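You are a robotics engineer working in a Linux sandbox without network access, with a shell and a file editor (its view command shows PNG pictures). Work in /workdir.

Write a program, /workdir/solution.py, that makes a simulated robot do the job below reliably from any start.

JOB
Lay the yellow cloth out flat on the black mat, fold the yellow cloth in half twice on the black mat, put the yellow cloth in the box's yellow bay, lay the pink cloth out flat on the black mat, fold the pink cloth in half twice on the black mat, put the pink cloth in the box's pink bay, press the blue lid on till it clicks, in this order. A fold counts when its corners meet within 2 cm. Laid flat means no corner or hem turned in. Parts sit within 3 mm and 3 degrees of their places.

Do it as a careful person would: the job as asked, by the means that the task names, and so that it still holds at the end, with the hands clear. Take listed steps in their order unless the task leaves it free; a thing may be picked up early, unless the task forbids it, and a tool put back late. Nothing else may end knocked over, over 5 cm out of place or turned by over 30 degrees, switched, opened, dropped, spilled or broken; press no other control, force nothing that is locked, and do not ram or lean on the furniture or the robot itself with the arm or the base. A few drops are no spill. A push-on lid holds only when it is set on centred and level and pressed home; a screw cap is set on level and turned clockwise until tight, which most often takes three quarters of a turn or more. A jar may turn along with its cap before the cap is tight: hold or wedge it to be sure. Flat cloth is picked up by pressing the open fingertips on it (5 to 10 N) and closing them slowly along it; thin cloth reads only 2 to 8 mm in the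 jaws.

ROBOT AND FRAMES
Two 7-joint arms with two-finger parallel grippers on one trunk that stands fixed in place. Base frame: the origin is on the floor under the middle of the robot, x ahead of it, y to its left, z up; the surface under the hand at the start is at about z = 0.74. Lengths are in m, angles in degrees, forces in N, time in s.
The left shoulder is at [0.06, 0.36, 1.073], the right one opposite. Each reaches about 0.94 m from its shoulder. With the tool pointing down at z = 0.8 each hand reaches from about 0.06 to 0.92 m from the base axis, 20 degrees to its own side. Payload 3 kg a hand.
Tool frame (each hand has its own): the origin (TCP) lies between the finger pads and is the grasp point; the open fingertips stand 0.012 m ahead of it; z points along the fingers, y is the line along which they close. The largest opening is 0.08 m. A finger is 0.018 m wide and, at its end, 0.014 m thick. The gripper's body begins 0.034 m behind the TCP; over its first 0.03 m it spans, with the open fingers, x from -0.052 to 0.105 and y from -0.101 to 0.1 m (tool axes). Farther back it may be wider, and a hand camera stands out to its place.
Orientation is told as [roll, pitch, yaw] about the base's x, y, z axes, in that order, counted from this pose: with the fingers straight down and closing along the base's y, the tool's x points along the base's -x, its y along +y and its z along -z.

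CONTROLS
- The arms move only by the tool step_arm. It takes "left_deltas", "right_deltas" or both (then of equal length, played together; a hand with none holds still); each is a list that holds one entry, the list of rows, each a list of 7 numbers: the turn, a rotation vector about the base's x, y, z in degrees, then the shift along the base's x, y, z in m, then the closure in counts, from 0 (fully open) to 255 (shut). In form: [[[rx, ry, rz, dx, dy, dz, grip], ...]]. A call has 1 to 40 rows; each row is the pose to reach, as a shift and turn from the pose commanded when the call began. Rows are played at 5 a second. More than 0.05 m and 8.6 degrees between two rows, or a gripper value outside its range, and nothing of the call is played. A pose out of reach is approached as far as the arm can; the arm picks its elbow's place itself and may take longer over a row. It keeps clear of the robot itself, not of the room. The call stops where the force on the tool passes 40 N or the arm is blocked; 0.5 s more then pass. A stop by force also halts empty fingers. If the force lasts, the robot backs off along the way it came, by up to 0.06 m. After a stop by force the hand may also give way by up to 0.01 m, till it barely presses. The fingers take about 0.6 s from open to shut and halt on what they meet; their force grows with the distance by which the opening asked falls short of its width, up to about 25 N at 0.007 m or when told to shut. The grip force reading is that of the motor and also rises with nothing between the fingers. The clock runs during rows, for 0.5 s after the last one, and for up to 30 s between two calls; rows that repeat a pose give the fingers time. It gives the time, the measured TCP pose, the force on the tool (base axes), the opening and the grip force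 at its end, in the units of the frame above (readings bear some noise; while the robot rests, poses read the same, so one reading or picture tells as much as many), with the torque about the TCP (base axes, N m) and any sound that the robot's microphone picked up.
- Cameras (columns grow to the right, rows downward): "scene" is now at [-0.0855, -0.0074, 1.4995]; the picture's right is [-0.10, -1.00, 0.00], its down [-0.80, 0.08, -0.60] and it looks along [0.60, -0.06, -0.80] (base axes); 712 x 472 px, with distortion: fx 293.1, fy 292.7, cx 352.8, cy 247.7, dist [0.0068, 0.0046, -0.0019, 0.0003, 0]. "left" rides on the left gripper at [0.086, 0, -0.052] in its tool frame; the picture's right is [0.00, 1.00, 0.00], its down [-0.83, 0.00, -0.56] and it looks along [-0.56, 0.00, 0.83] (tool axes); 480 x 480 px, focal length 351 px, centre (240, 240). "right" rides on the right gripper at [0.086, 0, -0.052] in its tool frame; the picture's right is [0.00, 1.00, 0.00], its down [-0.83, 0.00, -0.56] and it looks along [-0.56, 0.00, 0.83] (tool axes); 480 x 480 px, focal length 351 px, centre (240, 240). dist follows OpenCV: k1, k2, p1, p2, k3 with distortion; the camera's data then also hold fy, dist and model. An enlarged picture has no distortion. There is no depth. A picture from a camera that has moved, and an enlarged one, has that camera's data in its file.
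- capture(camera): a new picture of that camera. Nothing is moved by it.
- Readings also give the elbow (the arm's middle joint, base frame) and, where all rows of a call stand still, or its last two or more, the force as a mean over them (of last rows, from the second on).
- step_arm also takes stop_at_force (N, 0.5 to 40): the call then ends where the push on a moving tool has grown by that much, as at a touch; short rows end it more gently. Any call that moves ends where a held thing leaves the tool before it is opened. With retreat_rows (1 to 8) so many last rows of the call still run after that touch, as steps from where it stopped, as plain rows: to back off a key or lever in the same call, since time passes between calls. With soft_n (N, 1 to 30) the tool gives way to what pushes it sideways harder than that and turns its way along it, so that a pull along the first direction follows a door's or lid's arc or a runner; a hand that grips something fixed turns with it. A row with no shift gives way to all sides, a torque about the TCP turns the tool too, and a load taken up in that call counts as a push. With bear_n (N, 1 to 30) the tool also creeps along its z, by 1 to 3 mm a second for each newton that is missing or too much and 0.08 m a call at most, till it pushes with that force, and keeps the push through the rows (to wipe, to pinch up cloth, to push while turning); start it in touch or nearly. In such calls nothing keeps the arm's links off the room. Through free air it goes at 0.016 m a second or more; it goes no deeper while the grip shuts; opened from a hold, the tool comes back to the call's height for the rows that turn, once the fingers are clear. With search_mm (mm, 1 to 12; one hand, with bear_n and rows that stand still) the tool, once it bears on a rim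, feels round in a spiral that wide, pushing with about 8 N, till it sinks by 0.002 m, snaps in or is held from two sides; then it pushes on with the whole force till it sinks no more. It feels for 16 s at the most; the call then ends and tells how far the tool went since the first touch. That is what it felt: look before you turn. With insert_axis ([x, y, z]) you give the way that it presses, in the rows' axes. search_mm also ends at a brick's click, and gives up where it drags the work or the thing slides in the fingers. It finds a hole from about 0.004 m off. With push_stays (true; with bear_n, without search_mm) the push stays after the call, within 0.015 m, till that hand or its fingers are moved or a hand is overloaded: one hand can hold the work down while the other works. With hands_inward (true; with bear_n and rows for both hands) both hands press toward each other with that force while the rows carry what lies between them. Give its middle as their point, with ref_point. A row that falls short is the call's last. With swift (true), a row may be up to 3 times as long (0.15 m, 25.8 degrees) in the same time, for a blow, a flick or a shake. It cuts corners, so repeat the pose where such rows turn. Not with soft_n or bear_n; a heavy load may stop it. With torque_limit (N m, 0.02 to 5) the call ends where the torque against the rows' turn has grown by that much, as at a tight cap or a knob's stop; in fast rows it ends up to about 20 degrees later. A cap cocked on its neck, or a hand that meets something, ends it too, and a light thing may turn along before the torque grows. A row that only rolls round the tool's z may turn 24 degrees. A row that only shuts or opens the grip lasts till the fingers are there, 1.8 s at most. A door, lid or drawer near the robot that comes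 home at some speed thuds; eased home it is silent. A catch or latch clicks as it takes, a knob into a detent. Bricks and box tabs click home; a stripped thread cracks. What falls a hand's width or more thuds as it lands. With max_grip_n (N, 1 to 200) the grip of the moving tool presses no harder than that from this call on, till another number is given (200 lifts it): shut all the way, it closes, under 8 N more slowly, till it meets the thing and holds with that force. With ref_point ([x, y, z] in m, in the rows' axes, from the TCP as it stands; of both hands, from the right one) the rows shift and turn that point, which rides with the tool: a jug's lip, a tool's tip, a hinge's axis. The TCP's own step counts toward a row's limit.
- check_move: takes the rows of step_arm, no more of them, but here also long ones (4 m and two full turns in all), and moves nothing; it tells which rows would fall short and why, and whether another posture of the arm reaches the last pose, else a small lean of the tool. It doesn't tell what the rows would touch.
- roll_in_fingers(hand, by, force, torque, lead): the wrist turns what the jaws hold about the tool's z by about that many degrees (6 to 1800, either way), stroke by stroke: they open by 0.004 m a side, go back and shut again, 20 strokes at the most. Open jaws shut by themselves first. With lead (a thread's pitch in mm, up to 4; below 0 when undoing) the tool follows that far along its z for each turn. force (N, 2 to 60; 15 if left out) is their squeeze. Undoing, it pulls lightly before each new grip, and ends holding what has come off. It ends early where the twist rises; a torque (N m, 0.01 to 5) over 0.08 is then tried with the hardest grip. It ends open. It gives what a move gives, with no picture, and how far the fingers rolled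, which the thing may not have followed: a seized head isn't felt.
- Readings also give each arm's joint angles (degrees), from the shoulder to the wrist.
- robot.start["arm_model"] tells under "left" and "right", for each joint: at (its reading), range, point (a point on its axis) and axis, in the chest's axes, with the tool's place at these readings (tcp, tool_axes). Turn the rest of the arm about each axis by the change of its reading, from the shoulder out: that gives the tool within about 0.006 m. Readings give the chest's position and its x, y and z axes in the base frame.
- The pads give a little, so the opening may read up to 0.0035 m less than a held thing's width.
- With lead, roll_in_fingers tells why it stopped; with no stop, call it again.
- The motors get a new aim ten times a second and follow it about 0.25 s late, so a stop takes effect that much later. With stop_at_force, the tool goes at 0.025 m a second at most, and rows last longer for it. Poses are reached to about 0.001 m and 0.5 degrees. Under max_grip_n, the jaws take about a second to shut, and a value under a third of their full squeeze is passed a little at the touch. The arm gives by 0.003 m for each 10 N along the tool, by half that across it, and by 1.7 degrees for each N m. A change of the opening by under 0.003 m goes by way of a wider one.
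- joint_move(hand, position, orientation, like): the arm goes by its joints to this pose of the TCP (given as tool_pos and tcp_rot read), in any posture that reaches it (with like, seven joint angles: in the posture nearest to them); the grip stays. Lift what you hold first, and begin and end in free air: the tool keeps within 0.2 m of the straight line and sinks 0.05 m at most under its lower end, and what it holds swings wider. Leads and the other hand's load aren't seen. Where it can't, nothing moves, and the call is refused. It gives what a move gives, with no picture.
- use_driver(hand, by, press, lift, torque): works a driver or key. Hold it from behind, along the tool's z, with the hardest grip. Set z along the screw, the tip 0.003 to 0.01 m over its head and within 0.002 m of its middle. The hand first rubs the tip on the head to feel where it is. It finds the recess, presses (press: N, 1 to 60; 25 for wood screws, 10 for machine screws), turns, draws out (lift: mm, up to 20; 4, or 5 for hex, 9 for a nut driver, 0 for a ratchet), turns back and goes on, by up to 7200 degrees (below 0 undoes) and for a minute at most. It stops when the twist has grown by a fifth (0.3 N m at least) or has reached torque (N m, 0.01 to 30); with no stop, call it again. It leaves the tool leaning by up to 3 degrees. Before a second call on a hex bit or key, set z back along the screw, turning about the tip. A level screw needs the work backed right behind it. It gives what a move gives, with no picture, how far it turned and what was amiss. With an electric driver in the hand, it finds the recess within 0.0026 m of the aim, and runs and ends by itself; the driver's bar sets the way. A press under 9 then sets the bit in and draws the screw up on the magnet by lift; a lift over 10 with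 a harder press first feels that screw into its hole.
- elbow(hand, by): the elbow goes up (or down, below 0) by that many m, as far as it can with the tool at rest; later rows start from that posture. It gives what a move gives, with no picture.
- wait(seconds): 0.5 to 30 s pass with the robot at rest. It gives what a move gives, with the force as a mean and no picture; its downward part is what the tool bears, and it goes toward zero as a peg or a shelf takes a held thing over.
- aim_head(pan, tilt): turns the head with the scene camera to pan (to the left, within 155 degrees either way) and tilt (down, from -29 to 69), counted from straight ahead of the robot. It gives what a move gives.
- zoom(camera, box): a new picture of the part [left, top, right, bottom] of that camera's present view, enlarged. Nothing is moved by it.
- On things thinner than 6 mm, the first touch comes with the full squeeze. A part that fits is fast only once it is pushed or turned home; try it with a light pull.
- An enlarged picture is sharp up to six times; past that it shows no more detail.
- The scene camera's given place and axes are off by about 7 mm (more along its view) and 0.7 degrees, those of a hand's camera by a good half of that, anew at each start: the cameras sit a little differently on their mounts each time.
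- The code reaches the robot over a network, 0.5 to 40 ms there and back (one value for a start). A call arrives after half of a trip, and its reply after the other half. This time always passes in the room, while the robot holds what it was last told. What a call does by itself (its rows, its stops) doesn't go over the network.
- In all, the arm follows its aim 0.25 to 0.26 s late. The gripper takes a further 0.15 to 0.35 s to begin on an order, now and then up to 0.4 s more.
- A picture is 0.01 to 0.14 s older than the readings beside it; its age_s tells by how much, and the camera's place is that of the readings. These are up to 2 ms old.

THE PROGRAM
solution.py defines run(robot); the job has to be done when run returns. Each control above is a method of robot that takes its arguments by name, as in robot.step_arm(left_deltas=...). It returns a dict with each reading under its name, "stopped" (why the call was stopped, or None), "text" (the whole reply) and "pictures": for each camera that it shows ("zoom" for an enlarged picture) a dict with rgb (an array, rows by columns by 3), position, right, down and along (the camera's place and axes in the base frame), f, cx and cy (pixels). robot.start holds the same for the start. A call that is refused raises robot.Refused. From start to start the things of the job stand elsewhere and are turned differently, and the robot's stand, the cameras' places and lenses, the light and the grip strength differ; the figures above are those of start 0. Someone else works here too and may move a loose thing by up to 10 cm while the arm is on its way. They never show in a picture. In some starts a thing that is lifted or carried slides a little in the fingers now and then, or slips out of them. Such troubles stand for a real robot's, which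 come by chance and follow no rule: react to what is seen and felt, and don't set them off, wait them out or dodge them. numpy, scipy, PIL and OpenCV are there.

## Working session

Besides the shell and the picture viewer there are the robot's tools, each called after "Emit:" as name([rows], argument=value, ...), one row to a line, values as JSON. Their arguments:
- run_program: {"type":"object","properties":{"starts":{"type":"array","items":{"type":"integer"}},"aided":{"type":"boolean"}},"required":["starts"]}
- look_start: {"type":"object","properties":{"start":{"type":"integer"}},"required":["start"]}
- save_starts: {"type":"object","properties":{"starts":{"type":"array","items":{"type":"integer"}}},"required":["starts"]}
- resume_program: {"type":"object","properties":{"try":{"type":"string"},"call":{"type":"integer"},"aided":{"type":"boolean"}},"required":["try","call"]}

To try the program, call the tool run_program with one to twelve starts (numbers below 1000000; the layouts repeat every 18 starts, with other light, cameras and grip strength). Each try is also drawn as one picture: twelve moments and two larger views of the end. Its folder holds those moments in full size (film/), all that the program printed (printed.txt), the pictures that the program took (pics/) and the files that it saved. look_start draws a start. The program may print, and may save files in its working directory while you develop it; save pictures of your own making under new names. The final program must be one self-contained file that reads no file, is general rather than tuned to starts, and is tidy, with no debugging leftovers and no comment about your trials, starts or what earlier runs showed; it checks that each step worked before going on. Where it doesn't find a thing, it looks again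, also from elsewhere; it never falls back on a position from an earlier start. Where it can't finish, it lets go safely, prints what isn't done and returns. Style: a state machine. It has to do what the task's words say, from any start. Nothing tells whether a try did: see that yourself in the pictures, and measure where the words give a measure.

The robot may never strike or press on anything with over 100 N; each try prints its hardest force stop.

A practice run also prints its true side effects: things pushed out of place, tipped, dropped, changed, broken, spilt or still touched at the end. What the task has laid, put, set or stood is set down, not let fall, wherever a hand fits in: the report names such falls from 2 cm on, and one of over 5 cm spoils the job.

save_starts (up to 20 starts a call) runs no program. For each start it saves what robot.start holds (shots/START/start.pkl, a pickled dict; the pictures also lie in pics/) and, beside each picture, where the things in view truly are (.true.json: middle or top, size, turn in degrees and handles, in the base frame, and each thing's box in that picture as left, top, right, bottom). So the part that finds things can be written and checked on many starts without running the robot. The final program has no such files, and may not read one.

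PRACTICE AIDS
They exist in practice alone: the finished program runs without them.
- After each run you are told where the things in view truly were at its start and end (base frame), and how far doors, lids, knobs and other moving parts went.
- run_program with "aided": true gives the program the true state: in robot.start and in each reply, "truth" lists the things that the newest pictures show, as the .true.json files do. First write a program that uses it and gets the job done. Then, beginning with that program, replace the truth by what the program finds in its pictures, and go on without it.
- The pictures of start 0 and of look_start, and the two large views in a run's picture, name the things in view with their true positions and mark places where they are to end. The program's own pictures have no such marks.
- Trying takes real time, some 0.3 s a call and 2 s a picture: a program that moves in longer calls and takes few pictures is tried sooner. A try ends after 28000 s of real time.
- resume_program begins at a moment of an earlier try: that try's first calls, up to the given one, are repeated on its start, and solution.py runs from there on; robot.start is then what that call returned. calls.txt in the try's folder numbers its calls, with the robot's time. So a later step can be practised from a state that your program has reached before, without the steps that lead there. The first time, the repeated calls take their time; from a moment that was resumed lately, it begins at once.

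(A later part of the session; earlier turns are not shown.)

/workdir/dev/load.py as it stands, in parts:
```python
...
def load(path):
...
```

```bash
cd /workdir/dev; cat p4_plan.py p5_hands.py
```

```text
# ---------------------------------------------------------------- where the hands can go

PINCH_Z = MAT_Z + TIP
FULL_STRETCH = 0.712
OWN_SIDE = 0.22
TRAIL = 0.26
SLIDE_LEAN = 15
BODY = np.array([[x, y, -0.045] for x in (-0.05, 0.0, 0.032) for y in np.linspace(-0.098, 0.098, 15)]
                + [[x, y, -0.045] for x in np.linspace(0.04, 0.105, 5) for y in (-0.018, 0.018)])


def leaned(p, toward, degrees):
    """The pose with its fingers tipped toward a level direction, about the tool point."""
    lean = Rotation.from_rotvec(np.array([toward[1], -toward[0], 0.0]) * degrees, degrees=True)
    angles = (lean * Rotation.from_euler("xyz", p[3:], degrees=True)).as_euler("xyz", degrees=True)
    return np.array([*p[:3], angles[0], angles[1], wrap(angles[2], about=p[5])])


def trailing(xy, yaw, forward, lean):
    """A pose on the mat whose fingers trail behind the hand, so that they slide forward without digging in."""
    return leaned(pose(xy, PINCH_Z + 0.014 * math.sin(math.radians(lean)), yaw), -forward, lean)


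def above(p, height):
    return p + [0, 0, height, 0, 0, 0]


def within_reach(hand, p):
    """The pose, tipped outward as far as the arm needs to get there."""
    outward = unit(p[:2] - SHOULDER[hand][:2])
    for degrees in range(0, 40, 3):
        tipped = leaned(p, outward, degrees)
        if stretch_of_arm(hand, tipped) < FULL_STRETCH - 0.015:
            break
    return tipped


def can_reach(hand, p):
    turn = SIDE[hand] * (p[5] - heading(p[:2] - SHOULDER[hand][:2]))
    return -195 < turn < 105 and 0.24 < stretch_of_arm(hand, p) < FULL_STRETCH


def placed(p, points):
    """Points given in the tool's frame, in the base frame."""
    return p[:3] + np.asarray(points) @ tool_axes(p).T


def nearest(a, b):
    return float(np.linalg.norm(a[:, None] - b[None], axis=2).min())


def hands_clear(poses):
    """Whether the two grippers, wrists and forearms stay apart at these poses."""
    def forearm(hand):
        wrist = placed(poses[hand], [0, 0, -0.2])[:2]
        return wrist + np.linspace(0, 0.3, 12)[:, None] * unit(SHOULDER[hand][:2] - wrist)

    return (nearest(*(placed(poses[h], BODY)[:, :2] for h in HANDS)) > 0.014
            and nearest(*map(forearm, HANDS)) > 0.15)


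def stages_clear(stages, count=6):
    """Whether both hands can pass from each stage (a pose for each hand) to the next."""
    return all(hands_clear({h: a[h] + (b[h] - a[h]) * share for h in HANDS})
               for a, b in zip(stages, stages[1:]) for share in np.linspace(0, 1, count + 1)[1:])


def ways_of(stages):
    return {h: [stage[h] for stage in stages] for h in stages[0]}


def parked(hand):
    return pose((0.45, SIDE[hand] * 0.48), 1.08)


def route(now, goals):
    """Stages that take the hands to their goals without their meeting."""
    def spaced(poses, gap):
        line = unit(poses["left"][:2] - poses["right"][:2])
        return {h: within_reach(h, pose(p[:2] + SIDE[h] * gap * unit(line + [0, 1]), max(p[2], 0.9), p[5]))
                for h, p in poses.items()}

    for stages in ([], [spaced(goals, 0.06)], [spaced(now, 0.06)], [spaced(now, 0.07), spaced(goals, 0.07)]):
        if stages_clear([now, *stages, goals], 10):
            return [*stages, goals]
    return [spaced(now, 0.14), spaced(goals, 0.14), goals]


class Pair:
    """Both hands holding a cloth between them; each is turned by its own angle from facing the other."""

    def __init__(self, grips, turns=None, lean=0.0):
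        line = grips["left"].xy - grips["right"].xy
        self.grips = grips
        self.centre = (grips["left"].xy + grips["right"].xy) / 2
        self.yaw = wrap(heading(line) - 90)
        self.span = float(np.linalg.norm(line))
        self.turns = turns or {h: 0.0 for h in HANDS}
        self.lean = lean

    def at(self, centre, yaw, height):
        """The hands' poses with their middle at `centre` and their fingertips so high over the mat."""
        poses = {}
        for h in HANDS:
            out = SIDE[h] * direction(yaw + 90)
            z = PINCH_Z + height + 0.009 * math.sin(math.radians(self.lean))
            p = leaned(pose(centre + out * self.span / 2, z, yaw - SIDE[h] * 90 + self.turns[h]), -out, self.lean)
            poses[h] = within_reach(h, p) if height > 0.05 else p
        return poses

    def pinches(self):
        return self.at(self.centre, self.yaw, 0.0)

    def swing(self, centre, yaw, heights):
        """Stages that carry the cloth from where it was pinched to a new place and heading."""
        count = max(2, math.ceil(abs(yaw - self.yaw) / 20))
        return [self.at(self.centre + (centre - self.centre) * k, self.yaw + (yaw - self.yaw) * k,
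                        np.interp(k, [0, 0.5], heights)) for k in np.linspace(0, 1, count + 1)]


class Table:
    """What stands on the table, and the moves that it leaves room for."""

    def __init__(self, mat, box):
        self.mat, self.box = mat, box
        self.other_cloth = np.zeros((0, 2))

    def has_room(self, hand, p, gap):
        """Whether the hand reaches this low pose and keeps off the box and the other cloth."""
        half = gap / 2 + 0.028
        fingers = placed(p, [[x, y, 0] for x in (-0.012, 0.012) for y in np.linspace(-half, half, 5)])[:, :2]
        body = placed(p, BODY + [0, 0, 0.011])
        low = body[body[:, 2] < RIM_Z + 0.005, :2]
        return (can_reach(hand, p) and self.box.outside(np.vstack([fingers, low])).min() > 0.008
                and (not len(self.other_cloth) or nearest(fingers, self.other_cloth) > 0.004))

    def plan_trail(self, hand, yaw, out):
        """Where one hand, which holds a tip that points `out`, trails the cloth across the mat: (cost, hang, laid)."""
        options = []
        for course, shift in itertools.product((50, 230, 130, 310), (0.0, 0.025, 0.05)):
            way = direction(course)
            middle = self.mat.centre + shift * unit(SHOULDER[hand][:2] - self.mat.centre)
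            last_yaw = wrap(yaw + course - heading(out), about=-SIDE[hand] * 45)
            laid = pose(middle + 0.135 * way, PINCH_Z + 0.006, last_yaw)
            hang = within_reach(hand, pose(middle - 0.225 * way, 1.09, last_yaw))
            if (self.has_room(hand, laid, OPEN / 2) and can_reach(hand, hang)
                    and all(SIDE[hand] * p[1] > -OWN_SIDE for p in (hang, laid))):
                options.append((shift * 5 + 0.3 * (course % 180 > 90) + abs(last_yaw - yaw) / 600, hang, laid))
        return min(options, key=lambda option: option[0], default=None)

    def plan_drag(self, sight, tip):
        """The hand and the grip with which to lift the cloth by a tip."""
        options = []
        for hand, swerve, flip in itertools.product(HANDS, (0, -25, 25, -50, 50), (0, 180)):
            yaw = wrap(heading(tip.out) + flip + swerve, about=-SIDE[hand] * 45)
            grip = SIDE[hand] * tip.xy[1] > -OWN_SIDE and sight.grip_at(tip, yaw)
            if grip and self.has_room(hand, pose(grip.xy, PINCH_Z, yaw), grip.gap):
                trail = self.plan_trail(hand, yaw, tip.out)
                if trail:
                    options.append((grip.cost + trail[0] + abs(yaw) / 600, hand, grip))
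        return min(options, key=lambda option: option[0])[1:] if options else None

    def landing_for(self, pair, way):
        """Where the pair ends when it trails the cloth along the mat, toward (-1) or away from (1) the robot."""
        left = max(pair.span - 0.24, 0.0) / 2
        for lead in np.arange(0.12 if pair.span < 0.25 else 0.05, 0.03, -0.015):
            end = self.mat.at([way * lead, left])
            if all(self.has_room(h, p, PINCH_GAP) for h, p in
                   pair.at(end + way * direction(self.mat.yaw) * 0.012, self.mat.yaw, 0.0).items()):
                return end
        return None

    def plan_slide(self, sight, a, b):
        """Both hands press on the corners a and b and draw the cloth along: (first poses, last poses), or None."""
        along = unit(b.xy - a.xy)
        forward = -perp(along)
        spots = [a.xy + 0.015 * along - 0.02 * forward, b.xy - 0.015 * along - 0.02 * forward]
        course = wrap(self.mat.yaw, 90, heading(forward))
        middle = (spots[0] + spots[1]) / 2
        ahead, aside = direction(course), direction(course + 90)
        room = CLOTH_SIZE / 2 - 0.008 - (middle - self.mat.centre) @ ahead
        lengths = np.arange(np.clip(room, 0.03, 0.1), 0.015, -0.01)
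        for lean, length in sorted(itertools.product((SLIDE_LEAN, 8, 0), lengths), key=lambda c: -c[0] - 400 * c[1]):
            drift = np.clip((self.mat.centre - middle) @ aside, -length / 3, length / 3)
            turn = np.clip(course - heading(forward), -length * 200, length * 200)
            reach = direction(heading(along) + turn) * (dist(*spots) / 2 + 0.003)
            ends = [middle + ahead * length + aside * drift + sense * reach for sense in (-1, 1)]
            for order in ((0, 1), (1, 0)):
                yaw = wrap(heading(spots[order[0]] - spots[order[1]]) - 90)
                first, last = ({h: trailing(places[k], yaw + turned - SIDE[h] * 90, forward, lean)
                                for h, k in zip(HANDS, order)} for places, turned in ((spots, 0), (ends, turn)))
                if abs(yaw) < 100 and all(hands_clear(poses) and all(self.has_room(h, poses[h], 0.0) for h in HANDS)
                                          for poses in (first, last)):
                    return first, last
        return None

    def plan_spread(self, sight, a, b):
        """Both hands lift the cloth by two tips and lay it down stretched: (cost, pair, way)."""
        best = None
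        for tips in (dict(zip(HANDS, (a, b))), dict(zip(HANDS, (b, a)))):
            yaw = wrap(heading(tips["left"].xy - tips["right"].xy) - 90)
            if abs(yaw) > 100:
                continue
            way = 1.0 if direction(yaw) @ (a.xy - sight.centre) > 0 else -1.0
            choices = {h: [] for h in HANDS}
            for h, turn in itertools.product(HANDS, (0, -20, 20, -40, 40, -65, 65, -90, 90)):
                grip_yaw = yaw - SIDE[h] * 90 + turn
                grip = sight.grip_at(tips[h], grip_yaw)
                if grip and self.has_room(h, pose(grip.xy, PINCH_Z, grip_yaw), grip.gap):
                    choices[h].append((grip.cost + math.sqrt(abs(turn) / 120), grip))
            for left, right in sorted(itertools.product(*choices.values()), key=lambda c: c[0][0] + c[1][0]):
                cost = left[0] + right[0] + abs(yaw) / 100
                if best and cost >= best[0]:
                    break
                pair = Pair({"left": left[1], "right": right[1]})
                pair.turns = {h: pair.grips[h].yaw - pair.yaw + SIDE[h] * 90 for h in HANDS}
                end = self.landing_for(pair, way) if hands_clear(pair.pinches()) else None
                if end is not None:
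                    hang = end - TRAIL * way * direction(self.mat.yaw)
                    stages = pair.swing(hang, self.mat.yaw, (0.1, 0.27))
                    if stages_clear(stages, 1) and all(can_reach(h, s[h]) for s in stages for h in HANDS):
                        best = (cost, pair, way)
        return best


# ---------------------------------------------------------------- handling a cloth

CLOTH_GRIP_N = 9
PRESS_N = 5
FOLD_GAP = 0.034
LANDING_LEAN = 16


class Handler:
    """The robot's skills: looking, pinching, spreading and folding."""

    def __init__(self, robot):
        self.arms, self.eyes = Arms(robot), Eyes(robot)
        self.table = None

    # ---- getting about

    def go_to(self, goals, rest=0):
        """Move through free air; a hand without a goal stands aside."""
        arms = self.arms
        low = {h: arms.shifted(h, dz=max(0.835 - arms.aim[h][2], 0.0)) for h in HANDS}
        goals = {h: goals[h] if h in goals else parked(h) for h in HANDS}
        if max(dist(goals[h][:3], arms.aim[h][:3]) + dist(goals[h][3:], arms.aim[h][3:]) / 300 for h in HANDS) > 0.006:
            rise = [low] if min(arms.aim[h][2] for h in HANDS) < 0.82 else []
            arms.travel(ways_of(rise + route(low, goals)), rest)

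    def set_jaws(self, gaps):
        self.arms.set_gap(gaps, max_grip_n=CLOTH_GRIP_N if self.holding() else 200)

    def holding(self):
        return [h for h in HANDS if self.arms.gap[h] == 0 and self.arms.width(h) > 0.001]

    # ---- looking

    def look_at(self, colour, place):
        """The cloth near a place, seen from two sides; None if it is not wholly in view."""
        self.arms.gap = {h: OPEN for h in HANDS}
        target = [*place, MAT_Z]
        if abs(place[1] - self.table.mat.centre[1]) < 0.15:
            stances = [{h: aimed([min(place[0], 0.52), place[1] + SIDE[h] * 0.14, MAT_Z + 0.38], target)
                        for h in HANDS}]
        else:
            hand = "left" if place[1] > 0 else "right"
            stances = [{hand: aimed([min(place[0], 0.64), place[1] + aside, MAT_Z + 0.34], target)}
                       for aside in (-0.1, 0.1)]
        views = []
        for stance in stances:
            self.go_to(stance, rest=2)
            for hand in stance:
                whole = self.eyes.capture(hand)
                mask = cloth_mask(whole, colour, (whole.eye[2] - MAT_Z) / whole.focal[0])
                if mask is None or mask.sum() < 2000 or mask.sum() > mask[2:-2, 2:-2].sum():
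                    return None
                views.append(self.eyes.sharpen(whole, mask))
        trace("save", "sight", dict(views=views, colour=colour, mat=self.table.mat))  # DEV
        return Sight(views, colour)

    # ---- taking hold and letting go

    def touch_down(self, hands, push=PRESS_N):
        arms = self.arms
        for _ in range(4):
            arms.play({h: [arms.aim[h]] * 3 for h in hands}, bear_n=push)
            if all(arms.force(h)[2] > push / 3 for h in hands):
                return

    def set_fingertips(self, poses, push=PRESS_N):
        self.arms.move({h: [above(p, 0.024), above(p, 0.012), above(p, 0.005)] for h, p in poses.items()})
        self.touch_down(poses, push)

    def close_on_cloth(self, hands):
        """Close the pressed fingertips along the cloth, and lift a little to feel what stays in them."""
        arms = self.arms
        for _ in range(4):
            if arms.play({h: [arms.aim[h]] for h in hands}, {h: [0.0] for h in hands},
                         bear_n=PRESS_N, max_grip_n=CLOTH_GRIP_N):
                break
        trace("widths", [arms.width(h) for h in hands])  # DEV
        thick = [h for h in hands if arms.width(h) > 0.006]
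        if thick:
            for h in thick: trace("own", self, h)  # DEV
            arms.play({h: [arms.aim[h]] * 5 for h in thick}, bear_n=2, max_grip_n=2 * CLOTH_GRIP_N)
            trace("widths+", [arms.width(h) for h in hands])  # DEV
        lifted = {h: arms.shifted(h, dz=0.012) for h in hands}
        arms.move(lifted, rest=2) or arms.move(lifted, rest=2)
        trace("lifted", [arms.width(h) for h in hands])  # DEV

    def pinch(self, poses, gaps, deeper):
        """Pinch the cloth up at these poses; a hand that comes up empty tries once more, shifted by `deeper`."""
        arms = self.arms
        self.set_jaws(gaps)
        self.go_to({h: above(p, 0.075) for h, p in poses.items()})
        self.set_fingertips(poses)
        self.close_on_cloth(poses)
        empty = [h for h in poses if h not in self.holding()]
        if empty:
            again = {h: poses[h] + [*deeper[h], 0, 0, 0, 0] for h in empty}
            arms.move({h: above(again[h], 0.04) for h in empty})
            self.set_jaws({h: gaps[h] + 0.008 for h in empty})
            self.set_fingertips(again)
            self.close_on_cloth(empty)
        if any(h not in self.holding() for h in poses):
            raise Mishap("a pinch came up empty")

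    def carry(self, stages, **options):
        """Move through these stages with the cloth in hand."""
        arms, hands = self.arms, list(stages[0])
        for _ in range(3):
            done = arms.move(ways_of(stages), **options)
            if any(h not in self.holding() for h in hands):
                raise Mishap("the cloth slipped from a hand")
            if done:
                return
            stages = stages[int(np.argmin([dist(s[hands[0]][:3], arms.aim[hands[0]][:3]) for s in stages])):]
        raise Mishap(arms.reply["stopped"] or "a pose was out of reach")

    def release(self, hands, gap=0.036):
        arms = self.arms
        arms.set_gap({h: gap for h in hands})
        arms.move({h: [arms.shifted(h, dz=0.015), arms.shifted(h, dz=0.08)] for h in hands})

    def put_down(self):
        """After a mishap: lay whatever cloth is still held on the mat, let go and rise."""
        arms, hands = self.arms, self.holding()
        if hands and max(arms.aim[h][2] for h in hands) > PINCH_Z + 0.03:
            for h in set(HANDS) - set(hands):
                arms.move({h: [arms.shifted(h, dz=0.05), parked(h)]})
            middle = np.mean([arms.aim[h][:2] for h in hands], 0)
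            way = unit(np.mean([SHOULDER[h][:2] for h in hands], 0) - self.table.mat.centre)
            top = 1.09 if len(hands) == 1 else 1.0
            for place, z in ((middle, top), (self.table.mat.centre - 0.18 * way, top),
                             (self.table.mat.centre + 0.13 * way, PINCH_Z + 0.008)):
                shift = place - np.mean([arms.aim[h][:2] for h in hands], 0)
                stage = {h: within_reach(h, pose(arms.aim[h][:2] + shift, z, arms.aim[h][5])) for h in hands}
                arms.move(stage) or arms.move(stage)
        arms.set_gap({h: max(arms.gap[h], 0.036) for h in HANDS})
        arms.move({h: arms.shifted(h, dz=max(0.86 - arms.aim[h][2], 0.0)) for h in HANDS})

    # ---- laying flat

    def shake(self, hands, heights):
        arms = self.arms
        arms.play({h: [arms.shifted(h, dz=dz) for dz in heights] for h in hands}, swift=True)

    def drag(self, hand, grip, tip):
        """Lift the cloth by one tip and trail it across the mat."""
        _, hang, laid = self.table.plan_trail(hand, grip.yaw, tip.out)
        self.pinch({hand: pose(grip.xy, PINCH_Z, grip.yaw)}, {hand: grip.gap}, {hand: -0.012 * tip.out})
        lifted = within_reach(hand, pose(grip.xy * 0.8 + hang[:2] * 0.2, 1.05, grip.yaw))
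        self.carry([{hand: lifted}, {hand: hang}], step=0.07, turn=16, swift=True)
        self.shake([hand], (0.07, -0.03, 0.07, -0.03, 0.07, 0, 0, 0))
        self.carry([{hand: above(laid, 0.008)}, {hand: laid}])
        self.release([hand])

    def stretch(self, pair, limit=0.31):
        """Draw the hands apart till the cloth is taut between them."""
        arms = self.arms
        line = arms.aim["left"][:3] - arms.aim["right"][:3]
        grow = unit(line) * (limit - np.linalg.norm(line)) / 2
        arms.move({h: arms.shifted(h, *(SIDE[h] * grow)) for h in HANDS}, step=0.01, stop_at_force=1.5)
        pair.span = dist(arms.aim["left"][:2], arms.aim["right"][:2]) - 0.003
        trace("span", pair.span)  # DEV
        if len(self.holding()) < 2:
            raise Mishap("the cloth slipped from a hand")

    def spread(self, pair, way, body, gentle):
        """Lift the cloth by two tips, stretch it, shake it out and trail it along the mat."""
        table, grips, yaw = self.table, pair.grips, self.table.mat.yaw
        forward = way * direction(yaw)
        end = table.landing_for(pair, way)
        self.pinch(pair.pinches(), {h: grips[h].gap for h in HANDS},
                   {h: 0.01 * unit(body - grips[h].xy) for h in HANDS})
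        pair.span -= 0.003
        self.carry(pair.swing(end - TRAIL * forward, yaw, (0.1, 0.27)))
        self.stretch(pair)
        wider = table.landing_for(pair, way)
        end = table.mat.at([0.03 * way, 0.03]) if wider is None else wider
        if not gentle:
            self.carry([pair.at(end - TRAIL * forward, yaw, 0.27)])
            self.shake(HANDS, (0.06, -0.02, 0.06, -0.02, 0.04, 0, 0))
        last = [pair.at(end + forward * ahead, yaw, height) for ahead, height in ((0.012, 0.035), (0.0, 0.008))]
        self.carry([pair.at(end - TRAIL * forward, yaw, 0.245),
                    *({h: leaned(p, forward, LANDING_LEAN) for h, p in stage.items()} for stage in last)])
        self.release(HANDS)

    def slide(self, first, last, gap=0.0, push=4):
        """Press the fingertips on the cloth and draw it along."""
        arms = self.arms
        self.set_jaws({h: gap for h in first})
        self.go_to({h: above(p, 0.06) for h, p in first.items()})
        self.set_fingertips(first, push)
        for _ in range(3):
            if arms.move({h: above(p, arms.aim[h][2] - p[2]) for h, p in last.items()}, step=0.008, bear_n=push):
                break
        arms.move({h: [arms.shifted(h, dz=0.015), arms.shifted(h, dz=0.07)] for h in first})

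    # ---- folding

    def hang_fold(self, pair, deeper, centre, yaw, way):
        """Pinch the cloth at both ends of its middle line, lift it so that its halves hang, and lay it down."""
        arms = self.arms
        self.pinch(pair.pinches(), {h: FOLD_GAP for h in HANDS}, deeper)
        half = CLOTH_SIZE / 2
        forward = way * direction(yaw)
        arms.go(pair.at(pair.centre, pair.yaw, half + 0.015), step=0.03)
        start = centre - forward * (half / 2 + 0.05)
        arms.go(ways_of(pair.swing(start, yaw, (half + 0.015,) * 2)[1:]), rest=3)
        arms.go(ways_of([pair.at(centre + forward * (half / 2 - 0.018), yaw, 0.02),
                         pair.at(centre + forward * (half / 2 - 0.006), yaw, 0.008)]), step=0.025)
        self.release(HANDS, 0.03)
```

```bash
cd /workdir/dev; cat x1.py x2.py xt.py e25.py
```

```text
def survey(w):
    arms, eyes = w.arms, w.eyes
    w.go_to({})
    scene = eyes.capture("scene"); mat = find_mat(scene)
    views = [eyes.zoom_on(scene, with_height(mat.corners(0.04), MAT_Z))]
    w.go_to({h: aimed([min(mat.centre[0] - 0.02, 0.58), mat.centre[1] + SIDE[h] * 0.26, MAT_Z + 0.36], [*mat.centre, MAT_Z], -SIDE[h] * 90) for h in HANDS}, rest=2)
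    views += [eyes.capture(h) for h in HANDS]
    c = mat.centre
    w.go_to({h: aimed([min(c[0], 0.52), c[1] + SIDE[h] * 0.14, MAT_Z + 0.38], [*c, MAT_Z]) for h in HANDS}, rest=2)
    views += [eyes.capture(h) for h in HANDS]
    mat = calibrate(eyes, views, mat)
    scene.correct(eyes.error["scene"]); w.scene = scene
    w.table = Table(mat, Rectangle(mat.centre + [0.01, -0.275], 0, BOX_SIZE))
    print("STATE", repr(dict(error={k: v.round(5).tolist() for k, v in eyes.error.items()}, mat=[*mat.centre.round(4).tolist(), round(mat.yaw, 2)])))

def restore(w, state):
    w.eyes.error = {k: np.array(v) for k, v in state["error"].items()}
    mat = Rectangle(state["mat"][:2], state["mat"][2], (MAT_SIZE, MAT_SIZE))
    w.table = Table(mat, Rectangle(mat.centre + [0.01, -0.275], 0, BOX_SIZE))

def heap_cells(w, colour):
    g = Grid((0.55, 0.2), 0.5, 0.003)
    m = opened(colour_mask(w.scene.from_above(g, 0.752), colour), 4)
    return g.points[blobs(m)[0]]

def look(w, colour, place=None):
    s = w.look_at(colour, w.table.mat.centre if place is None else place)
    if s is None:
        print("SEARCH"); w.go_to({}, rest=2); w.scene = w.eyes.capture("scene")
        s = w.look_at(colour, heap_cells(w, colour).mean(0))
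    r = s.rectangle
    print("   area", round(s.area, 4), r.size.round(3), round(r.yaw), "fill", round(s.area / r.size.prod(), 3), [round(dist(t.xy, p) * 1000) for t, p in zip(s.corners, r.corners())], [round(t.belief, 2) for t in s.corners], "t", round(w.arms.reply["time_s"]))
    return s

def choose(w, sight, held):
    edges = list(sight.edges()); options = []
    for value, a, b in edges:
        if dist(a.xy, b.xy) > 0.125: options.append([value, a, b])
    for a, b in itertools.combinations(sight.tips, 2):
        d = dist(a.xy, b.xy)
        if d > 0.24: options.append([float(np.interp(d, [0.24, 0.32], [0.15, 0.3])), a, b])
    for o in options:
        if len(held) == 2 and all(min(dist(t.xy, p) for p in held) < 0.06 for t in o[1:]): o[0] *= 0.35
    best = None
    for value, a, b in sorted(options, key=lambda o: -o[0])[:6]:
        if value < 0.15 or (best and value < best[0]): break
        plan = w.table.plan_spread(sight, a, b)
        print("   option %.2f" % value, a.xy.round(3), b.xy.round(3), plan and round(plan[0], 2))
        if plan and (best is None or value * (1.1 - 0.07 * plan[0]) > best[0]): best = (value * (1.1 - 0.07 * plan[0]), plan)
    if best: return "spread", best[1], edges
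    for t in sorted(sight.tips, key=lambda t: -(t.belief + 2 * dist(t.xy, sight.centre)) + 0.7 * any(dist(t.xy, p) < 0.05 for p in held)):
        plan = w.table.plan_drag(sight, t)
        if plan: return "drag", (*plan, t), edges

def flaw(s):
    """How far the outline strays from a whole square, in m."""
    cs = [t.xy for t in s.corners]
    sides = [dist(cs[k], cs[k - 1]) for k in range(4)]
    stray = max(np.min([np.abs(cross(unit(cs[k] - cs[k - 1]), s.edge - cs[k])) for k in range(4)], 0))
    return stray, max(sides) - min(sides), min(sides), abs(dist(cs[0], cs[2]) - dist(cs[1], cs[3]))

def is_flat(w, s):
    stray, uneven, least, skew = flaw(s)
    off = w.table.mat.outside(s.edge).max()
    print("   flaw stray %.1f uneven %.1f least %.1f skew %.1f off %.1f" % tuple(1000 * np.array([stray, uneven, least, skew, off])))
    return stray < 0.007 and uneven < 0.01 and least > 0.24 and skew < 0.015 and min(t.belief for t in s.corners) > 0.3 and off < -0.004

def choose_slide(w, s):
    best = None
    for value, a, b in s.edges():
        if value > 0.4 and dist(a.xy, b.xy) > 0.22:
            plan = w.table.plan_slide(s, a, b)
            if plan:
                mid = lambda poses: (poses["left"][:2] + poses["right"][:2]) / 2
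                forward = -perp(unit(b.xy - a.xy))
                depth = np.ptp(s.edge @ forward)
                score = value + 8 * dist(mid(plan[0]), mid(plan[1])) + 10 * (CLOTH_SIZE - s.area / dist(a.xy, b.xy)) - abs(plan[0]["left"][5] + 90) / 200
                print("   option slide", round(value, 2), round(score, 2))
                if best is None or score > best[0]: best = (score, plan)

def flatten(w, colour, place, cycles=10):
    held = []; slides = 0; before = 0
    for it in range(cycles):
        s = look(w, colour, place); place = None
        if s.area > 0.05 and is_flat(w, s):
            trace("img", "sight", draw_sight(s)); print("FLAT", it); return s
        plan = s.area > 0.047 and (slides == 0 or (slides < 3 and (s.area > before + 0.001 or s.area > 0.061))) and choose_slide(w, s)
        before = s.area
        try:
            if plan:
                print("CYCLE", it, "slide"); slides += 1; held = []
                trace("img", "sight", draw_sight(s, [Grip(p[:2], p[5]) for poses in plan for p in poses.values()], gap=0.0))
                w.slide(*plan); continue
            slides = 0
            kind, plan, edges = choose(w, s, held); print("CYCLE", it, kind)
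            trace("img", "sight", draw_sight(s, [plan[1]] if kind == "drag" else list(plan[1].grips.values()), edges=edges))
            if kind == "drag":
                w.drag(*plan); held = [w.arms.aim[plan[0]][:2]]
            else:
                w.spread(plan[1], plan[2], s.centre, s.area > 0.048); held = [w.arms.aim[h][:2] for h in HANDS]
        except Mishap as e:
            print("MISHAP", str(e)[:80]); w.put_down(); held = []
    s = look(w, colour); trace("img", "sight", draw_sight(s))

def mid_hem(s, a, b):
    d = s.edge - (a + b) / 2; u = unit(b - a)
    return s.edge[np.argmin(np.abs(d @ u) * 5 + np.abs(cross(u, d)))]

def fold1(w, s):
    cs = [t.xy for t in s.corners]
    l, r = mid_hem(s, cs[0], cs[1]), mid_hem(s, cs[2], cs[3]); u = unit(l - r)
    pair = Pair({"left": Grip(l - u * 0.012), "right": Grip(r + u * 0.012)})
    w.hang_fold(pair, {"left": -u * 0.004, "right": u * 0.004}, w.table.mat.centre, 50, 1)

def near_view(w, name, target, z=0.76, half=0.1):
    _W[0] += 1
    v = w.eyes.zoom_on(w.scene, with_height(Rectangle(target, 0, (2 * half, 2 * half)).corners(), z))
    cv2.imwrite("s_%02d%s.jpg" % (_W[0], name), v.rgb[..., ::-1])

def square(w, s, name, k=0):
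    _W[0] += 1; cv2.imwrite("s_%02d%s.jpg" % (_W[0], name), s.views[k].from_above(Grid(s.centre, 0.1, 0.0003), MAT_Z + 0.004)[..., ::-1])

def strip(w, s, name, half=(0.15, 0.085)):
    r = Rectangle.around(s.edge, -40)
    u, v = np.meshgrid(np.arange(-half[0], half[0], 0.0003), np.arange(half[1], -half[1], -0.0003))
    _W[0] += 1
    cv2.imwrite("s_%02d%s.jpg" % (_W[0], name), s.views[0].sample(r.at(np.stack([u, v], -1)), MAT_Z + 0.003)[..., ::-1])

def bay_view(w, bay, off):
    h = "right"; w.arms.gap[h] = OPEN
    w.go_to({h: aimed([min(bay[0] + off[0], 0.68), bay[1] + off[1], 1.0], [*bay, MAT_Z])}, rest=2)
    whole = w.eyes.capture(h); v = w.eyes.zoom_on(whole, with_height(Rectangle(bay, 0, (0.19, 0.19)).corners(), 0.76))
    _W[0] += 1; cv2.imwrite("s_%02din.jpg" % _W[0], v.from_above(Grid(bay, 0.1, 0.0003), 0.75)[..., ::-1])

def scoop(w, edge, out, yaw, reach=0.025, clear=0.005, roll=3.0, push=6, steps=6):
    arms = w.arms; gap = reach + clear; h = "right"
    p = leaned(pose(edge - out * (reach - clear) / 2, PINCH_Z + 0.004, yaw), -out, roll)
    w.set_jaws({h: gap}); w.go_to({h: above(p, 0.07)}); w.set_fingertips({h: p}, push)
    gaps = np.linspace(gap, 0, steps + 1)[1:]; start = arms.aim[h].copy()
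    for _ in range(3):
        left = [g for g in gaps if g < arms.width(h) - 0.002] or [0.0]
        if arms.play({h: [start + [*(-out * (gap - g) / 2), 0, 0, 0, 0] for g in left]}, {h: left}, bear_n=push, max_grip_n=2 * CLOTH_GRIP_N): break
    arms.play({h: [arms.aim[h]] * 2})
    print("scooped", arms.width(h))

def fold1(w, s):
    cs = [t.xy for t in s.corners]
    l, r = mid_hem(s, cs[0], cs[1]), mid_hem(s, cs[2], cs[3]); u = unit(l - r)
    pair = Pair({"left": Grip(l - u * 0.012), "right": Grip(r + u * 0.012)})
    w.hang_fold(pair, {"left": -u * 0.004, "right": u * 0.004}, w.table.mat.centre, 50, -1)

def middle_ends(s):
    r = Rectangle.around(s.edge, -40); cs = [min(s.tips, key=lambda t: dist(t.xy, c)).xy for c in r.corners()]
    return mid_hem(s, cs[0], cs[1]), mid_hem(s, cs[2], cs[3])

def notch(w, s, depth):
    hem, spine = middle_ends(s); u = unit(spine - hem)
    yaw = wrap(heading(-u) - 90) - 90
    w.slide({"left": trailing(hem + u * 0.004, yaw, u, 10)}, {"left": trailing(hem + u * (0.004 + depth), yaw, u, 10)}, gap=FOLD_GAP)

def fold2(w, s, inset=0.006):
    hem, spine = middle_ends(s); u = unit(spine - hem)
    pair = Pair({"right": Grip(spine - u * 0.012), "left": Grip(hem + u * inset)}, lean=15)
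    print("span", pair.span, pair.yaw, "width", dist(spine, hem))
    w.hang_fold(pair, {"right": -u * 0.003, "left": u * 0.002}, w.table.mat.centre + [0, 0.01], -45, 1)

def stow(w, s, bay, go, reach=0.028, film=True):
    arms = w.arms; h = "right"; r = Rectangle.around(s.edge, -45)
    out = unit(r.corners()[3] - r.centre); edge = s.edge[np.argmax(s.edge @ out)]
    yaw0 = wrap(heading(out) + 90, 180, 0)
    scoop(w, edge, out, yaw0, reach)
    yaw = yaw0 + wrap(heading(go) - heading(out)); floor = FLOOR_Z + TIP
    for along, height in [(-0.17, 0.046), (-0.09, 0.046), (-0.04, 0.044), (0.01, 0.035), (0.045, 0.022), (0.075, 0.01)]:
        w.carry([{h: pose(bay + go * along, floor + height, yaw)}], step=0.02)
        if film: near_view(w, "", bay - go * 0.07, 0.77, 0.13)
    arms.set_gap({h: 0.02})
    arms.move({h: [arms.shifted(h, *(go * 0.004), 0.012), arms.shifted(h, *(go * 0.008), 0.04), arms.shifted(h, *(go * 0.008), 0.08)]})
    bay_view(w, bay, -go * 0.1)
STATE = {'error': {'scene': [0.00363, -0.00203, -0.00473, 0.00492, -0.01028, -0.00313], 'left': [0.00041, 0.00279, 0.00433, -0.00357, -0.00256, 0.0067], 'right': [-0.00196, 0.0035, -0.00182, -0.00126, 0.0037, -0.00985]}, 'mat': [0.544, 0.0705, 0.31]}
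_W = [0]
def own(w, h, n=""):
    _W[0] += 1
    cv2.imwrite("w_%02d%s.jpg" % (_W[0], n), w.eyes.capture(h).rgb[..., ::-1])
def quick(w, colour):
    """look without enlargements"""
    keep = w.eyes.sharpen; w.eyes.sharpen = lambda whole, mask: whole
    try: return look(w, colour)
    finally: w.eyes.sharpen = keep
def strip(w, s, name, half=(0.15, 0.085)):
    r = Rectangle.around(s.edge, -40)
    u, v = np.meshgrid(np.arange(-half[0], half[0], 0.0003), np.arange(-half[1], half[1], 0.0003))
    _W[0] += 1
    cv2.imwrite("s_%02d%s.jpg" % (_W[0], name), s.views[1].sample(r.at(np.stack([u, v], -1)), MAT_Z + 0.003)[..., ::-1])

def run(robot):
    w = Handler(robot); restore(w, STATE); arms = w.arms
    w.scene = w.eyes.capture("scene")
    s = flatten(w, "pink", None)
    fold1(w, s); s = look(w, "pink"); strip(w, s, "a")
    notch(w, s, 0.012); s = look(w, "pink"); strip(w, s, "b")
    try: fold2(w, s)
    except Mishap as e: print("MISHAP", e); w.put_down()
    s = look(w, "pink"); square(w, s, "c")
    if s.rectangle.size.max() < 0.148: stow(w, s, w.table.box.at([0.0875, 0]), unit([1, -1]))
```

```bash
cd /workdir/dev; cat e28.py e29.py p0_dev.py p9_draw.py; cat log.sh last.sh mont.py load.py
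```

```text
def over(w, shape, z, height=0.36):
    c = shape.centre
    p = aimed([min(c[0], 0.66), c[1], z + height], [*c, z], wrap(shape.yaw, 180))
    w.arms.gap["right"] = OPEN
    w.go_to({"right": p}, rest=2)
    return w.eyes.capture("right")

def run(robot):
    w = Handler(robot); survey(w); arms = w.arms; h = "right"
    box, lid = spot_box(w.scene), spot_lid(w.scene)
    v = over(w, box, RIM_Z); fine = w.eyes.zoom_on(v, with_height(box.corners(0.02), RIM_Z))
    b = fit_outline(fine, box, RIM_Z, bright_line, (0.014, 0.004))
    u = over(w, lid, 0.746); lid = fit_outline(u, spot_lid(u), 0.746, end_of_blue, (0.02, 0.004))
    trace("save", "box", dict(whole=v, fine=fine, lid=u, scene=w.scene))
    box = Rectangle(w.table.mat.centre + [0.01, -0.275], 0, BOX_SIZE)
    p = pose(lid.centre, 0.765, wrap(lid.yaw, 180))
    arms.set_gap({h: 0.06}, max_grip_n=200); w.go_to({h: above(p, 0.06)}); own(w, h, "hover")
    arms.move({h: above(p, -0.012)}, step=0.01, stop_at_force=3)
    print("touch", arms.measured(h))
    arms.move({h: arms.shifted(h, dz=0.003)}); z0 = arms.aim[h][2]
    arms.set_gap({h: 0.0}); arms.play({h: [arms.aim[h]] * 2})
    arms.move({h: arms.shifted(h, dz=0.07)}, step=0.02, rest=3); own(w, h, "lifted")
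    q = pose(box.centre, z0 + 0.04, 0)
    arms.go({h: [above(q, 0.03), above(q, 0.012)]}, step=0.03, rest=3)
    arms.travel({"left": aimed([box.centre[0] - 0.1, box.centre[1] + 0.30, 0.90], [*box.centre, 0.79], -90)}, rest=2)
    def side(n):
        _W[0] += 1; cv2.imwrite("w_%02d%s.jpg" % (_W[0], n), w.eyes.zoom("left", [20, 20, 460, 460]).rgb[::-1, ::-1, ::-1])
    side("over")
    arms.move({h: above(q, -0.02)}, step=0.005, stop_at_force=6); side("on")
    for n in (10, 20, 30):
        arms.play({h: [arms.aim[h]] * 6}, bear_n=n); print(n, arms.reply["text"][-300:])
    side("pressed")
    arms.set_gap({h: 0.05}); arms.move({h: arms.shifted(h, dz=0.06)})
    u = over(w, box, RIM_Z); own(w, h, "end")
    for z in (0.78, 0.786): fit_outline(u, box, z, end_of_blue, (0.02, 0.004))

def run(robot):
    w = Handler(robot); arms = w.arms; h = "right"; arms.gap[h] = 0.0
    def show():
        r = arms.reply; print({k[6:] if k.startswith("right_") else k: v for k, v in r.items() if not k.startswith(("left", "chest", "head", "text", "pictures", "right_j", "right_e", "right j", "truth", "stopped in", "right_grip"))})
    def side(n):
        v = w.eyes.capture("left"); _W[0] += 1
        z = w.eyes.zoom_on(v, with_height(Rectangle((0.43 + 0.02, -0.217), 0, (0.06, 0.02)).corners(), 0.782))
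        cv2.imwrite("w_%02d%s.jpg" % (_W[0], n), z.rgb[::-1, ::-1, ::-1])
        print([(t["name"], t["centre"], t.get("tilt"), t.get("foot_top_z")) for t in w.arms.robot.capture(camera="scene").get("truth", []) if "lid" in t["name"] or "wipe box" in t["name"]])
    base = arms.aim[h].copy()
    arms.move({h: above(base, 0.012)}, rest=2)
    arms.go({"left": aimed([0.42, -0.02, 0.83], [0.45, -0.217, 0.78], -120)}, rest=2); side("up")
    arms.move({h: pose((0.605, -0.3055), base[2] + 0.004)}, rest=3); show()
    arms.move({h: pose((0.605, -0.3055), base[2] - 0.012)}, step=0.003, stop_at_force=6); show(); side("on")
    arms.play({h: [arms.aim[h]] * 6}, bear_n=30, search_mm=3); show(); side("search")
    arms.play({h: [arms.aim[h]] * 6}, bear_n=30); show()
    arms.set_gap({h: 0.05}); arms.move({h: arms.shifted(h, dz=0.05)}); side("free")


import pickle, time
_T0 = time.time()
_N = [0]; _O = [0]
def trace(kind, *a):
    if kind == "step":
        arms, opt = a; l = arms.reply
        print("   . t=%.1f r%.0f" % (l["time_s"], time.time() - _T0), *["%s %s %s F%s w%.4f g%.0f" % (h[0].upper(), np.round(l[h + "_tool_pos"], 3).tolist(), np.round(l[h + "_tcp_rot"]).astype(int).tolist(), np.round(l[h + "_contact_force"]).astype(int).tolist(), l[h + "_grip_width"], l[h + "_grip_force"]) for h in ("left", "right")], opt or "", ("STOP:" + l["stopped"][:150]) if l["stopped"] else "", *[s[:200] for s in l["text"].split("\n") if s and not s.startswith(("time_s", "left_", "right_", "chest", "head", "left joints", "right joints", "stopped in", "force stops", "stops so"))], flush=True)
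    elif kind == "calib":
        x, r, n = a
        print("calib mat", np.round(x[:4], 4), "rms %.2f" % np.sqrt(np.mean(np.minimum(r[:-18] ** 2, 4))), n, np.round(x[4:] * 1000, 1).tolist())
    elif kind == "save":
        _N[0] += 1
        name = "%02d_%s" % (_N[0], a[0])
        def plain(o):
            if isinstance(o, View):
                d = dict(o.__dict__); d["rgb"] = cv2.imencode(".png", o.rgb)[1]; return ("View", d)
            if isinstance(o, Rectangle): return ("Rect", dict(o.__dict__))
            if isinstance(o, (list, tuple)): return [plain(i) for i in o]
            if isinstance(o, dict): return {k: plain(v) for k, v in o.items()}
            return o
        pickle.dump(plain(a[1]), open(name + ".pkl", "wb")); print("saved", name, "real %.0f" % (time.time() - _T0))
    elif kind == "own":
        _O[0] += 1; cv2.imwrite("o_%02d_%02d%s.jpg" % (_N[0], _O[0], a[1][0]), a[0].eyes.zoom(a[1], [130, 200, 350, 420]).rgb[..., ::-1])
    elif kind == "img":
        cv2.imwrite("%02d_%s.jpg" % (_N[0], a[0]), a[1][..., ::-1], [cv2.IMWRITE_JPEG_QUALITY, 92])
    else:
        print(kind, *[np.round(i, 4).tolist() if isinstance(i, (np.ndarray, float)) else i for i in a], flush=True)


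def draw_sight(sight, marks=(), centre=None, half=0.2, cell=0.0008, edges=(), gap=None):
    grid = Grid(sight.centre if centre is None else centre, half, cell)
    v = sight.views[1]
    im = v.from_above(grid, MAT_Z + 0.005).copy()
    at = lambda t, d=0.0: grid.pixels(v.raised(t.xy + t.out * d, MAT_Z + t.height, MAT_Z + 0.005))
    for i, t in enumerate(sight.tips):
        p, q = at(t), at(t, 0.02)
        col = (0, 255, 0) if t.belief > 0.5 else (0, 200, 255)
        cv2.line(im, tuple((p + (q - p) * 0.15).astype(int)), tuple((p + (q - p) * 0.5).astype(int)), col, 1)
        cv2.putText(im, "%d" % min(99, t.belief * 100), tuple((q + [-9, 5]).astype(int)), 0, 0.5, col, 1, cv2.LINE_AA)
    for k, (val, a, b) in enumerate(sorted(edges, key=lambda e: -e[0])[:2]):
        col = [(0, 0, 255), (255, 255, 255)][k]
        cv2.line(im, tuple(at(a).astype(int)), tuple(at(b).astype(int)), col, 1, cv2.LINE_AA)
        cv2.putText(im, "%d" % (val * 100), tuple(((at(a) + at(b)) / 2).astype(int)), 0, 0.7, col, 2, cv2.LINE_AA)
    for m in marks:
        for k in (1, -1):
            q = Rectangle(m.xy + k * direction(m.yaw + 90) * ((m.gap if gap is None else gap) / 2 + 0.007), m.yaw, (0.018, 0.014))
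            cv2.polylines(im, [grid.pixels(q.corners()).astype(np.int32)], True, (255, 0, 0) if m.pressed else (255, 0, 255), 1, cv2.LINE_AA)
    cv2.putText(im, "%d" % (sight.area * 1e4), (5, grid.size - 8), 0, 0.8, (0, 255, 255), 2, cv2.LINE_AA)
    return im
#!/bin/bash
# log.sh dir : non-step lines + stops
grep -v '^   \. \|^saved\|option\|STATE\|^ *\.$\|^ *$' $1/printed.txt | cut -c1-${2:-140} | tr '\n' ';' | tr -s ' '; echo
grep 'STOP\|out of reach' $1/printed.txt | grep -v 'as much as' | sed 's/the readings are.*//' | cut -c1-330
#!/bin/bash
# last.sh cols h : log + montage of numbered s_/w_ pictures of the newest run
d=$(ls -d ../runs/* | tail -1); echo $d; ./log.sh $d
python3 mont.py ${1:-5} ${2:-380} $(ls $d/[sw]_*.jpg | awk -F'/[sw]_' '{print $2, $0}' | sort | cut -d' ' -f2)
import sys, cv2, numpy as np, glob, os
def mont(files, out, cols=3, h=480, label=True):
    ims = []
    for f in files:
        im = cv2.imread(f) if isinstance(f, str) else f
        im = cv2.resize(im, (int(im.shape[1] * h / im.shape[0]), h), interpolation=cv2.INTER_AREA)
        if label and isinstance(f, str): cv2.putText(im, os.path.basename(f)[:-4], (4, 16), 0, 0.5, (0, 255, 0), 1)
        ims.append(im)
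    rows = [np.hstack(ims[i:i + cols]) for i in range(0, len(ims), cols)]
    W = max(r.shape[1] for r in rows)
    cv2.imwrite(out, np.vstack([np.pad(r, ((0, 0), (0, W - r.shape[1]), (0, 0))) for r in rows]))
if __name__ == '__main__':
    mont([f for f in sys.argv[3:] if os.path.exists(f)], '/workdir/dev/m.png', int(sys.argv[1]), int(sys.argv[2]))
import pickle, cv2, numpy as np
import lib
def load(path):
    def back(o):
        if isinstance(o, tuple) and len(o) == 2 and o[0] == 'View':
            v = lib.View.__new__(lib.View); v.__dict__.update(o[1]); v.rgb = cv2.imdecode(v.rgb, 1); return v
        if isinstance(o, tuple) and len(o) == 2 and o[0] == 'Rect':
            v = lib.Rectangle.__new__(lib.Rectangle); v.__dict__.update(o[1]); return v
        if isinstance(o, (list, tuple)): return [back(i) for i in o]
        if isinstance(o, dict): return {k: back(v) for k, v in o.items()}
        return o
    return back(pickle.load(open(path, 'rb')))
def show(im, name='m'): cv2.imwrite(f'/workdir/dev/{name}.png', im[..., ::-1] if im.ndim == 3 else im)
```

View /workdir/start0/pics/000_scene.png

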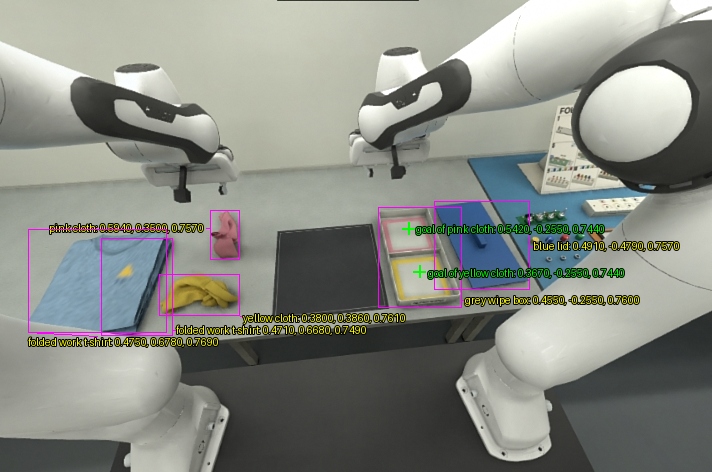

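```bash
cd /workdir/dev; python3 - <<'E'
import json,glob
for k in range(18):
    f=glob.glob(f'../shots/{k}/**/*scene*.true.json',recursive=True)[0]
    t=json.load(open(f))['things']
    s=''
    for x in t:
        c=x.get('centre') or x.get('top') or x.get('middle')
        if any(w in x['name'] for w in('cloth','mat','box','lid')) and 'bay' not in x['name']:
            s+=' | %s %s %s'%(x['name'][:12],[round(v,3) for v in c[:2]], round(x.get('turn',x.get('yaw',0)) or 0))
    print(k,s)
print(json.dumps(t,indent=0)[:3000].replace('\n',' '))
E
ls ../runs/038_start1; tail -c 1500 ../runs/041_start3/calls.txt
```

```text
0  | yellow cloth [0.38, 0.386] 0 | black mat [0.445, 0.02] -90 | pink cloth [0.594, 0.35] 0 | blue lid [0.491, -0.479] -87 | grey wipe bo [0.455, -0.255] -90
1  | yellow cloth [0.449, 0.402] 0 | black mat [0.545, 0.07] -90 | pink cloth [0.72, 0.404] 0 | blue lid [0.555, -0.412] -93 | grey wipe bo [0.555, -0.205] -90
2  | yellow cloth [0.376, 0.338] 0 | black mat [0.495, 0.02] -90 | pink cloth [0.701, 0.33] 0 | blue lid [0.597, -0.468] -94 | grey wipe bo [0.505, -0.255] -90
3  | yellow cloth [0.513, 0.248] 0 | black mat [0.595, -0.03] -90 | pink cloth [0.773, 0.309] 0 | blue lid [0.615, -0.546] -101 | grey wipe bo [0.605, -0.305] -90
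4  | yellow cloth [0.571, 0.36] 0 | black mat [0.645, 0.07] -90 | pink cloth [0.795, 0.372] 0 | blue lid [0.743, -0.412] -85 | grey wipe bo [0.655, -0.205] -90
5  | yellow cloth [0.465, 0.298] 0 | black mat [0.545, 0.02] -90 | pink cloth [0.687, 0.281] 0 | blue lid [0.563, -0.49] 86 | grey wipe bo [0.555, -0.255] -90
6  | yellow cloth [0.553, 0.389] 0 | black mat [0.645, 0.07] -90 | pink cloth [0.813, 0.341] 0 | blue lid [0.721, -0.443] -89 | grey wipe bo [0.655, -0.205] -90
7  | yellow cloth [0.46, 0.397] 0 | black mat [0.545, 0.07] -90 | pink cloth [0.667, 0.42] 0 | blue lid [0.59, -0.415] -91 | grey wipe bo [0.555, -0.205] -90
8  | yellow cloth [0.419, 0.271] 0 | black mat [0.545, -0.03] -90 | pink cloth [0.71, 0.202] 0 | blue lid [0.552, -0.543] -76 | grey wipe bo [0.555, -0.305] -90
9  | yellow cloth [0.608, 0.352] 0 | black mat [0.645, 0.07] -90 | pink cloth [0.799, 0.377] 0 | blue lid [0.655, -0.443] -80 | grey wipe bo [0.655, -0.205] -90
10  | yellow cloth [0.529, 0.385] 0 | black mat [0.595, 0.07] -90 | pink cloth [0.751, 0.375] 0 | blue lid [0.622, -0.458] -103 | grey wipe bo [0.605, -0.205] -90
11  | yellow cloth [0.527, 0.451] 0 | black mat [0.645, 0.12] -90 | pink cloth [0.72, 0.447] 0 | blue lid [0.665, -0.369] -84 | grey wipe bo [0.655, -0.155] -90
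12  | yellow cloth [0.546, 0.369] 0 | black mat [0.645, 0.02] -90 | pink cloth [0.799, 0.299] 0 | blue lid [0.685, -0.465] -89 | grey wipe bo [0.655, -0.255] -90
13  | yellow cloth [0.487, 0.347] 0 | black mat [0.545, 0.07] -90 | pink cloth [0.727, 0.308] 0 | blue lid [0.58, -0.42] -90 | grey wipe bo [0.555, -0.205] -90
14  | yellow cloth [0.575, 0.379] 0 | black mat [0.645, 0.02] -90 | pink cloth [0.762, 0.373] 0 | blue lid [0.74, -0.471] 81 | grey wipe bo [0.655, -0.255] -90
15  | yellow cloth [0.486, 0.386] 0 | black mat [0.595, 0.07] -90 | pink cloth [0.741, 0.396] 0 | blue lid [0.614, -0.411] -85 | grey wipe bo [0.605, -0.205] -90
16  | yellow cloth [0.393, 0.409] 0 | black mat [0.495, 0.12] -90 | pink cloth [0.681, 0.445] 0 | blue lid [0.545, -0.381] 100 | grey wipe bo [0.505, -0.155] -90
17  | yellow cloth [0.294, 0.404] 0 | black mat [0.445, 0.07] -90 | pink cloth [0.564, 0.376] 0 | blue lid [0.504, -0.416] -95 | grey wipe bo [0.455, -0.205] -90
[ { "name": "yellow cloth", "centre": [ 0.294, 0.404, 0.766 ], "corners": [ [ 0.33, 0.352, 0.744 ], [ 0.324, 0.472, 0.745 ], [ 0.225, 0.485, 0.748 ], [ 0.301, 0.311, 0.741 ] ], "top_z": 0.809, "box": [ 170, 263, 241, 306 ] }, { "name": "black mat", "top": [ 0.445, 0.07, 0.742 ], "size": [ 0.33, 0.33 ], "yaw": -90.0 }, { "name": "box's yellow bay", "top": [ 0.367, -0.205, 0.744 ], "size": [ 0.168, 0.167 ], "yaw": -90.0 }, { "name": "pink cloth", "centre": [ 0.564, 0.376, 0.755 ], "corners": [ [ 0.673, 0.347, 0.773 ], [ 0.675, 0.434, 0.742 ], [ 0.485, 0.408, 0.758 ], [ 0.476, 0.342, 0.746 ] ], "top_z": 0.79, "box": [ 218, 183, 259, 236 ] }, { "name": "box's pink bay", "top": [ 0.542, -0.205, 0.744 ], "size": [ 0.168, 0.167 ], "yaw": -90.0 }, { "name": "blue lid", "centre": [ 0.504, -0.416, 0.757 ], "size": [ 0.176, 0.35, 0.035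 ], "yaw": -95.0, "tilt": 0, "foot_top_z": [ 0.74, 0.775 ], "box": [ 460, 186, 539, 284 ] }, { "name": "grey wipe box", "centre": [ 0.455, -0.205, 0.76 ], "size": [ 0.176, 0.35, 0.04 ], "yaw": -90.0, "tilt": 0, "foot_top_z": [ 0.74, 0.78 ], "box": [ 393, 192, 473, 298 ] } ]
01_sight.jpg
01_sight.pkl
02_sight.pkl
03_sight.pkl
04_sight.pkl
calls.txt
film
film.png
pics
printed.txt
s_01a.jpg
s_02b.jpg
s_03c.jpg
s_04.jpg
s_05.jpg
s_06.jpg
s_07.jpg
s_08.jpg
s_09.jpg
s_10in.jpg
solution.py
1 2.3 s step_arm
2 2.3 s capture
3 2.5 s zoom
4 5.4 s step_arm
5 5.4 s capture
6 5.4 s capture
7 7.7 s step_arm
8 7.8 s capture
9 7.8 s capture
10 12.0 s step_arm
11 12.0 s capture
12 12.0 s zoom
13 13.6 s step_arm
14 13.6 s capture
15 14.9 s step_arm
16 16.3 s step_arm
17 16.3 s capture
18 19.7 s step_arm
19 20.4 s step_arm
20 21.8 s step_arm
21 22.7 s step_arm
22 24.6 s step_arm
23 24.6 s capture
24 27.7 s step_arm
25 30.3 s step_arm
26 30.3 s zoom
27 31.7 s step_arm
28 31.7 s zoom
29 32.8 s step_arm
30 37.2 s step_arm
31 37.3 s capture
32 37.3 s zoom
33 37.3 s capture
34 38.6 s step_arm
35 40.0 s step_arm
36 40.0 s capture
37 40.0 s zoom
38 40.1 s capture
39 47.7 s step_arm
40 47.7 s capture
41 47.7 s zoom
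42 47.7 s capture
43 49.5 s step_arm
44 51.4 s step_arm
45 52.3 s step_arm
46 52.3 s capture
47 52.4 s zoom
48 52.4 s capture
```

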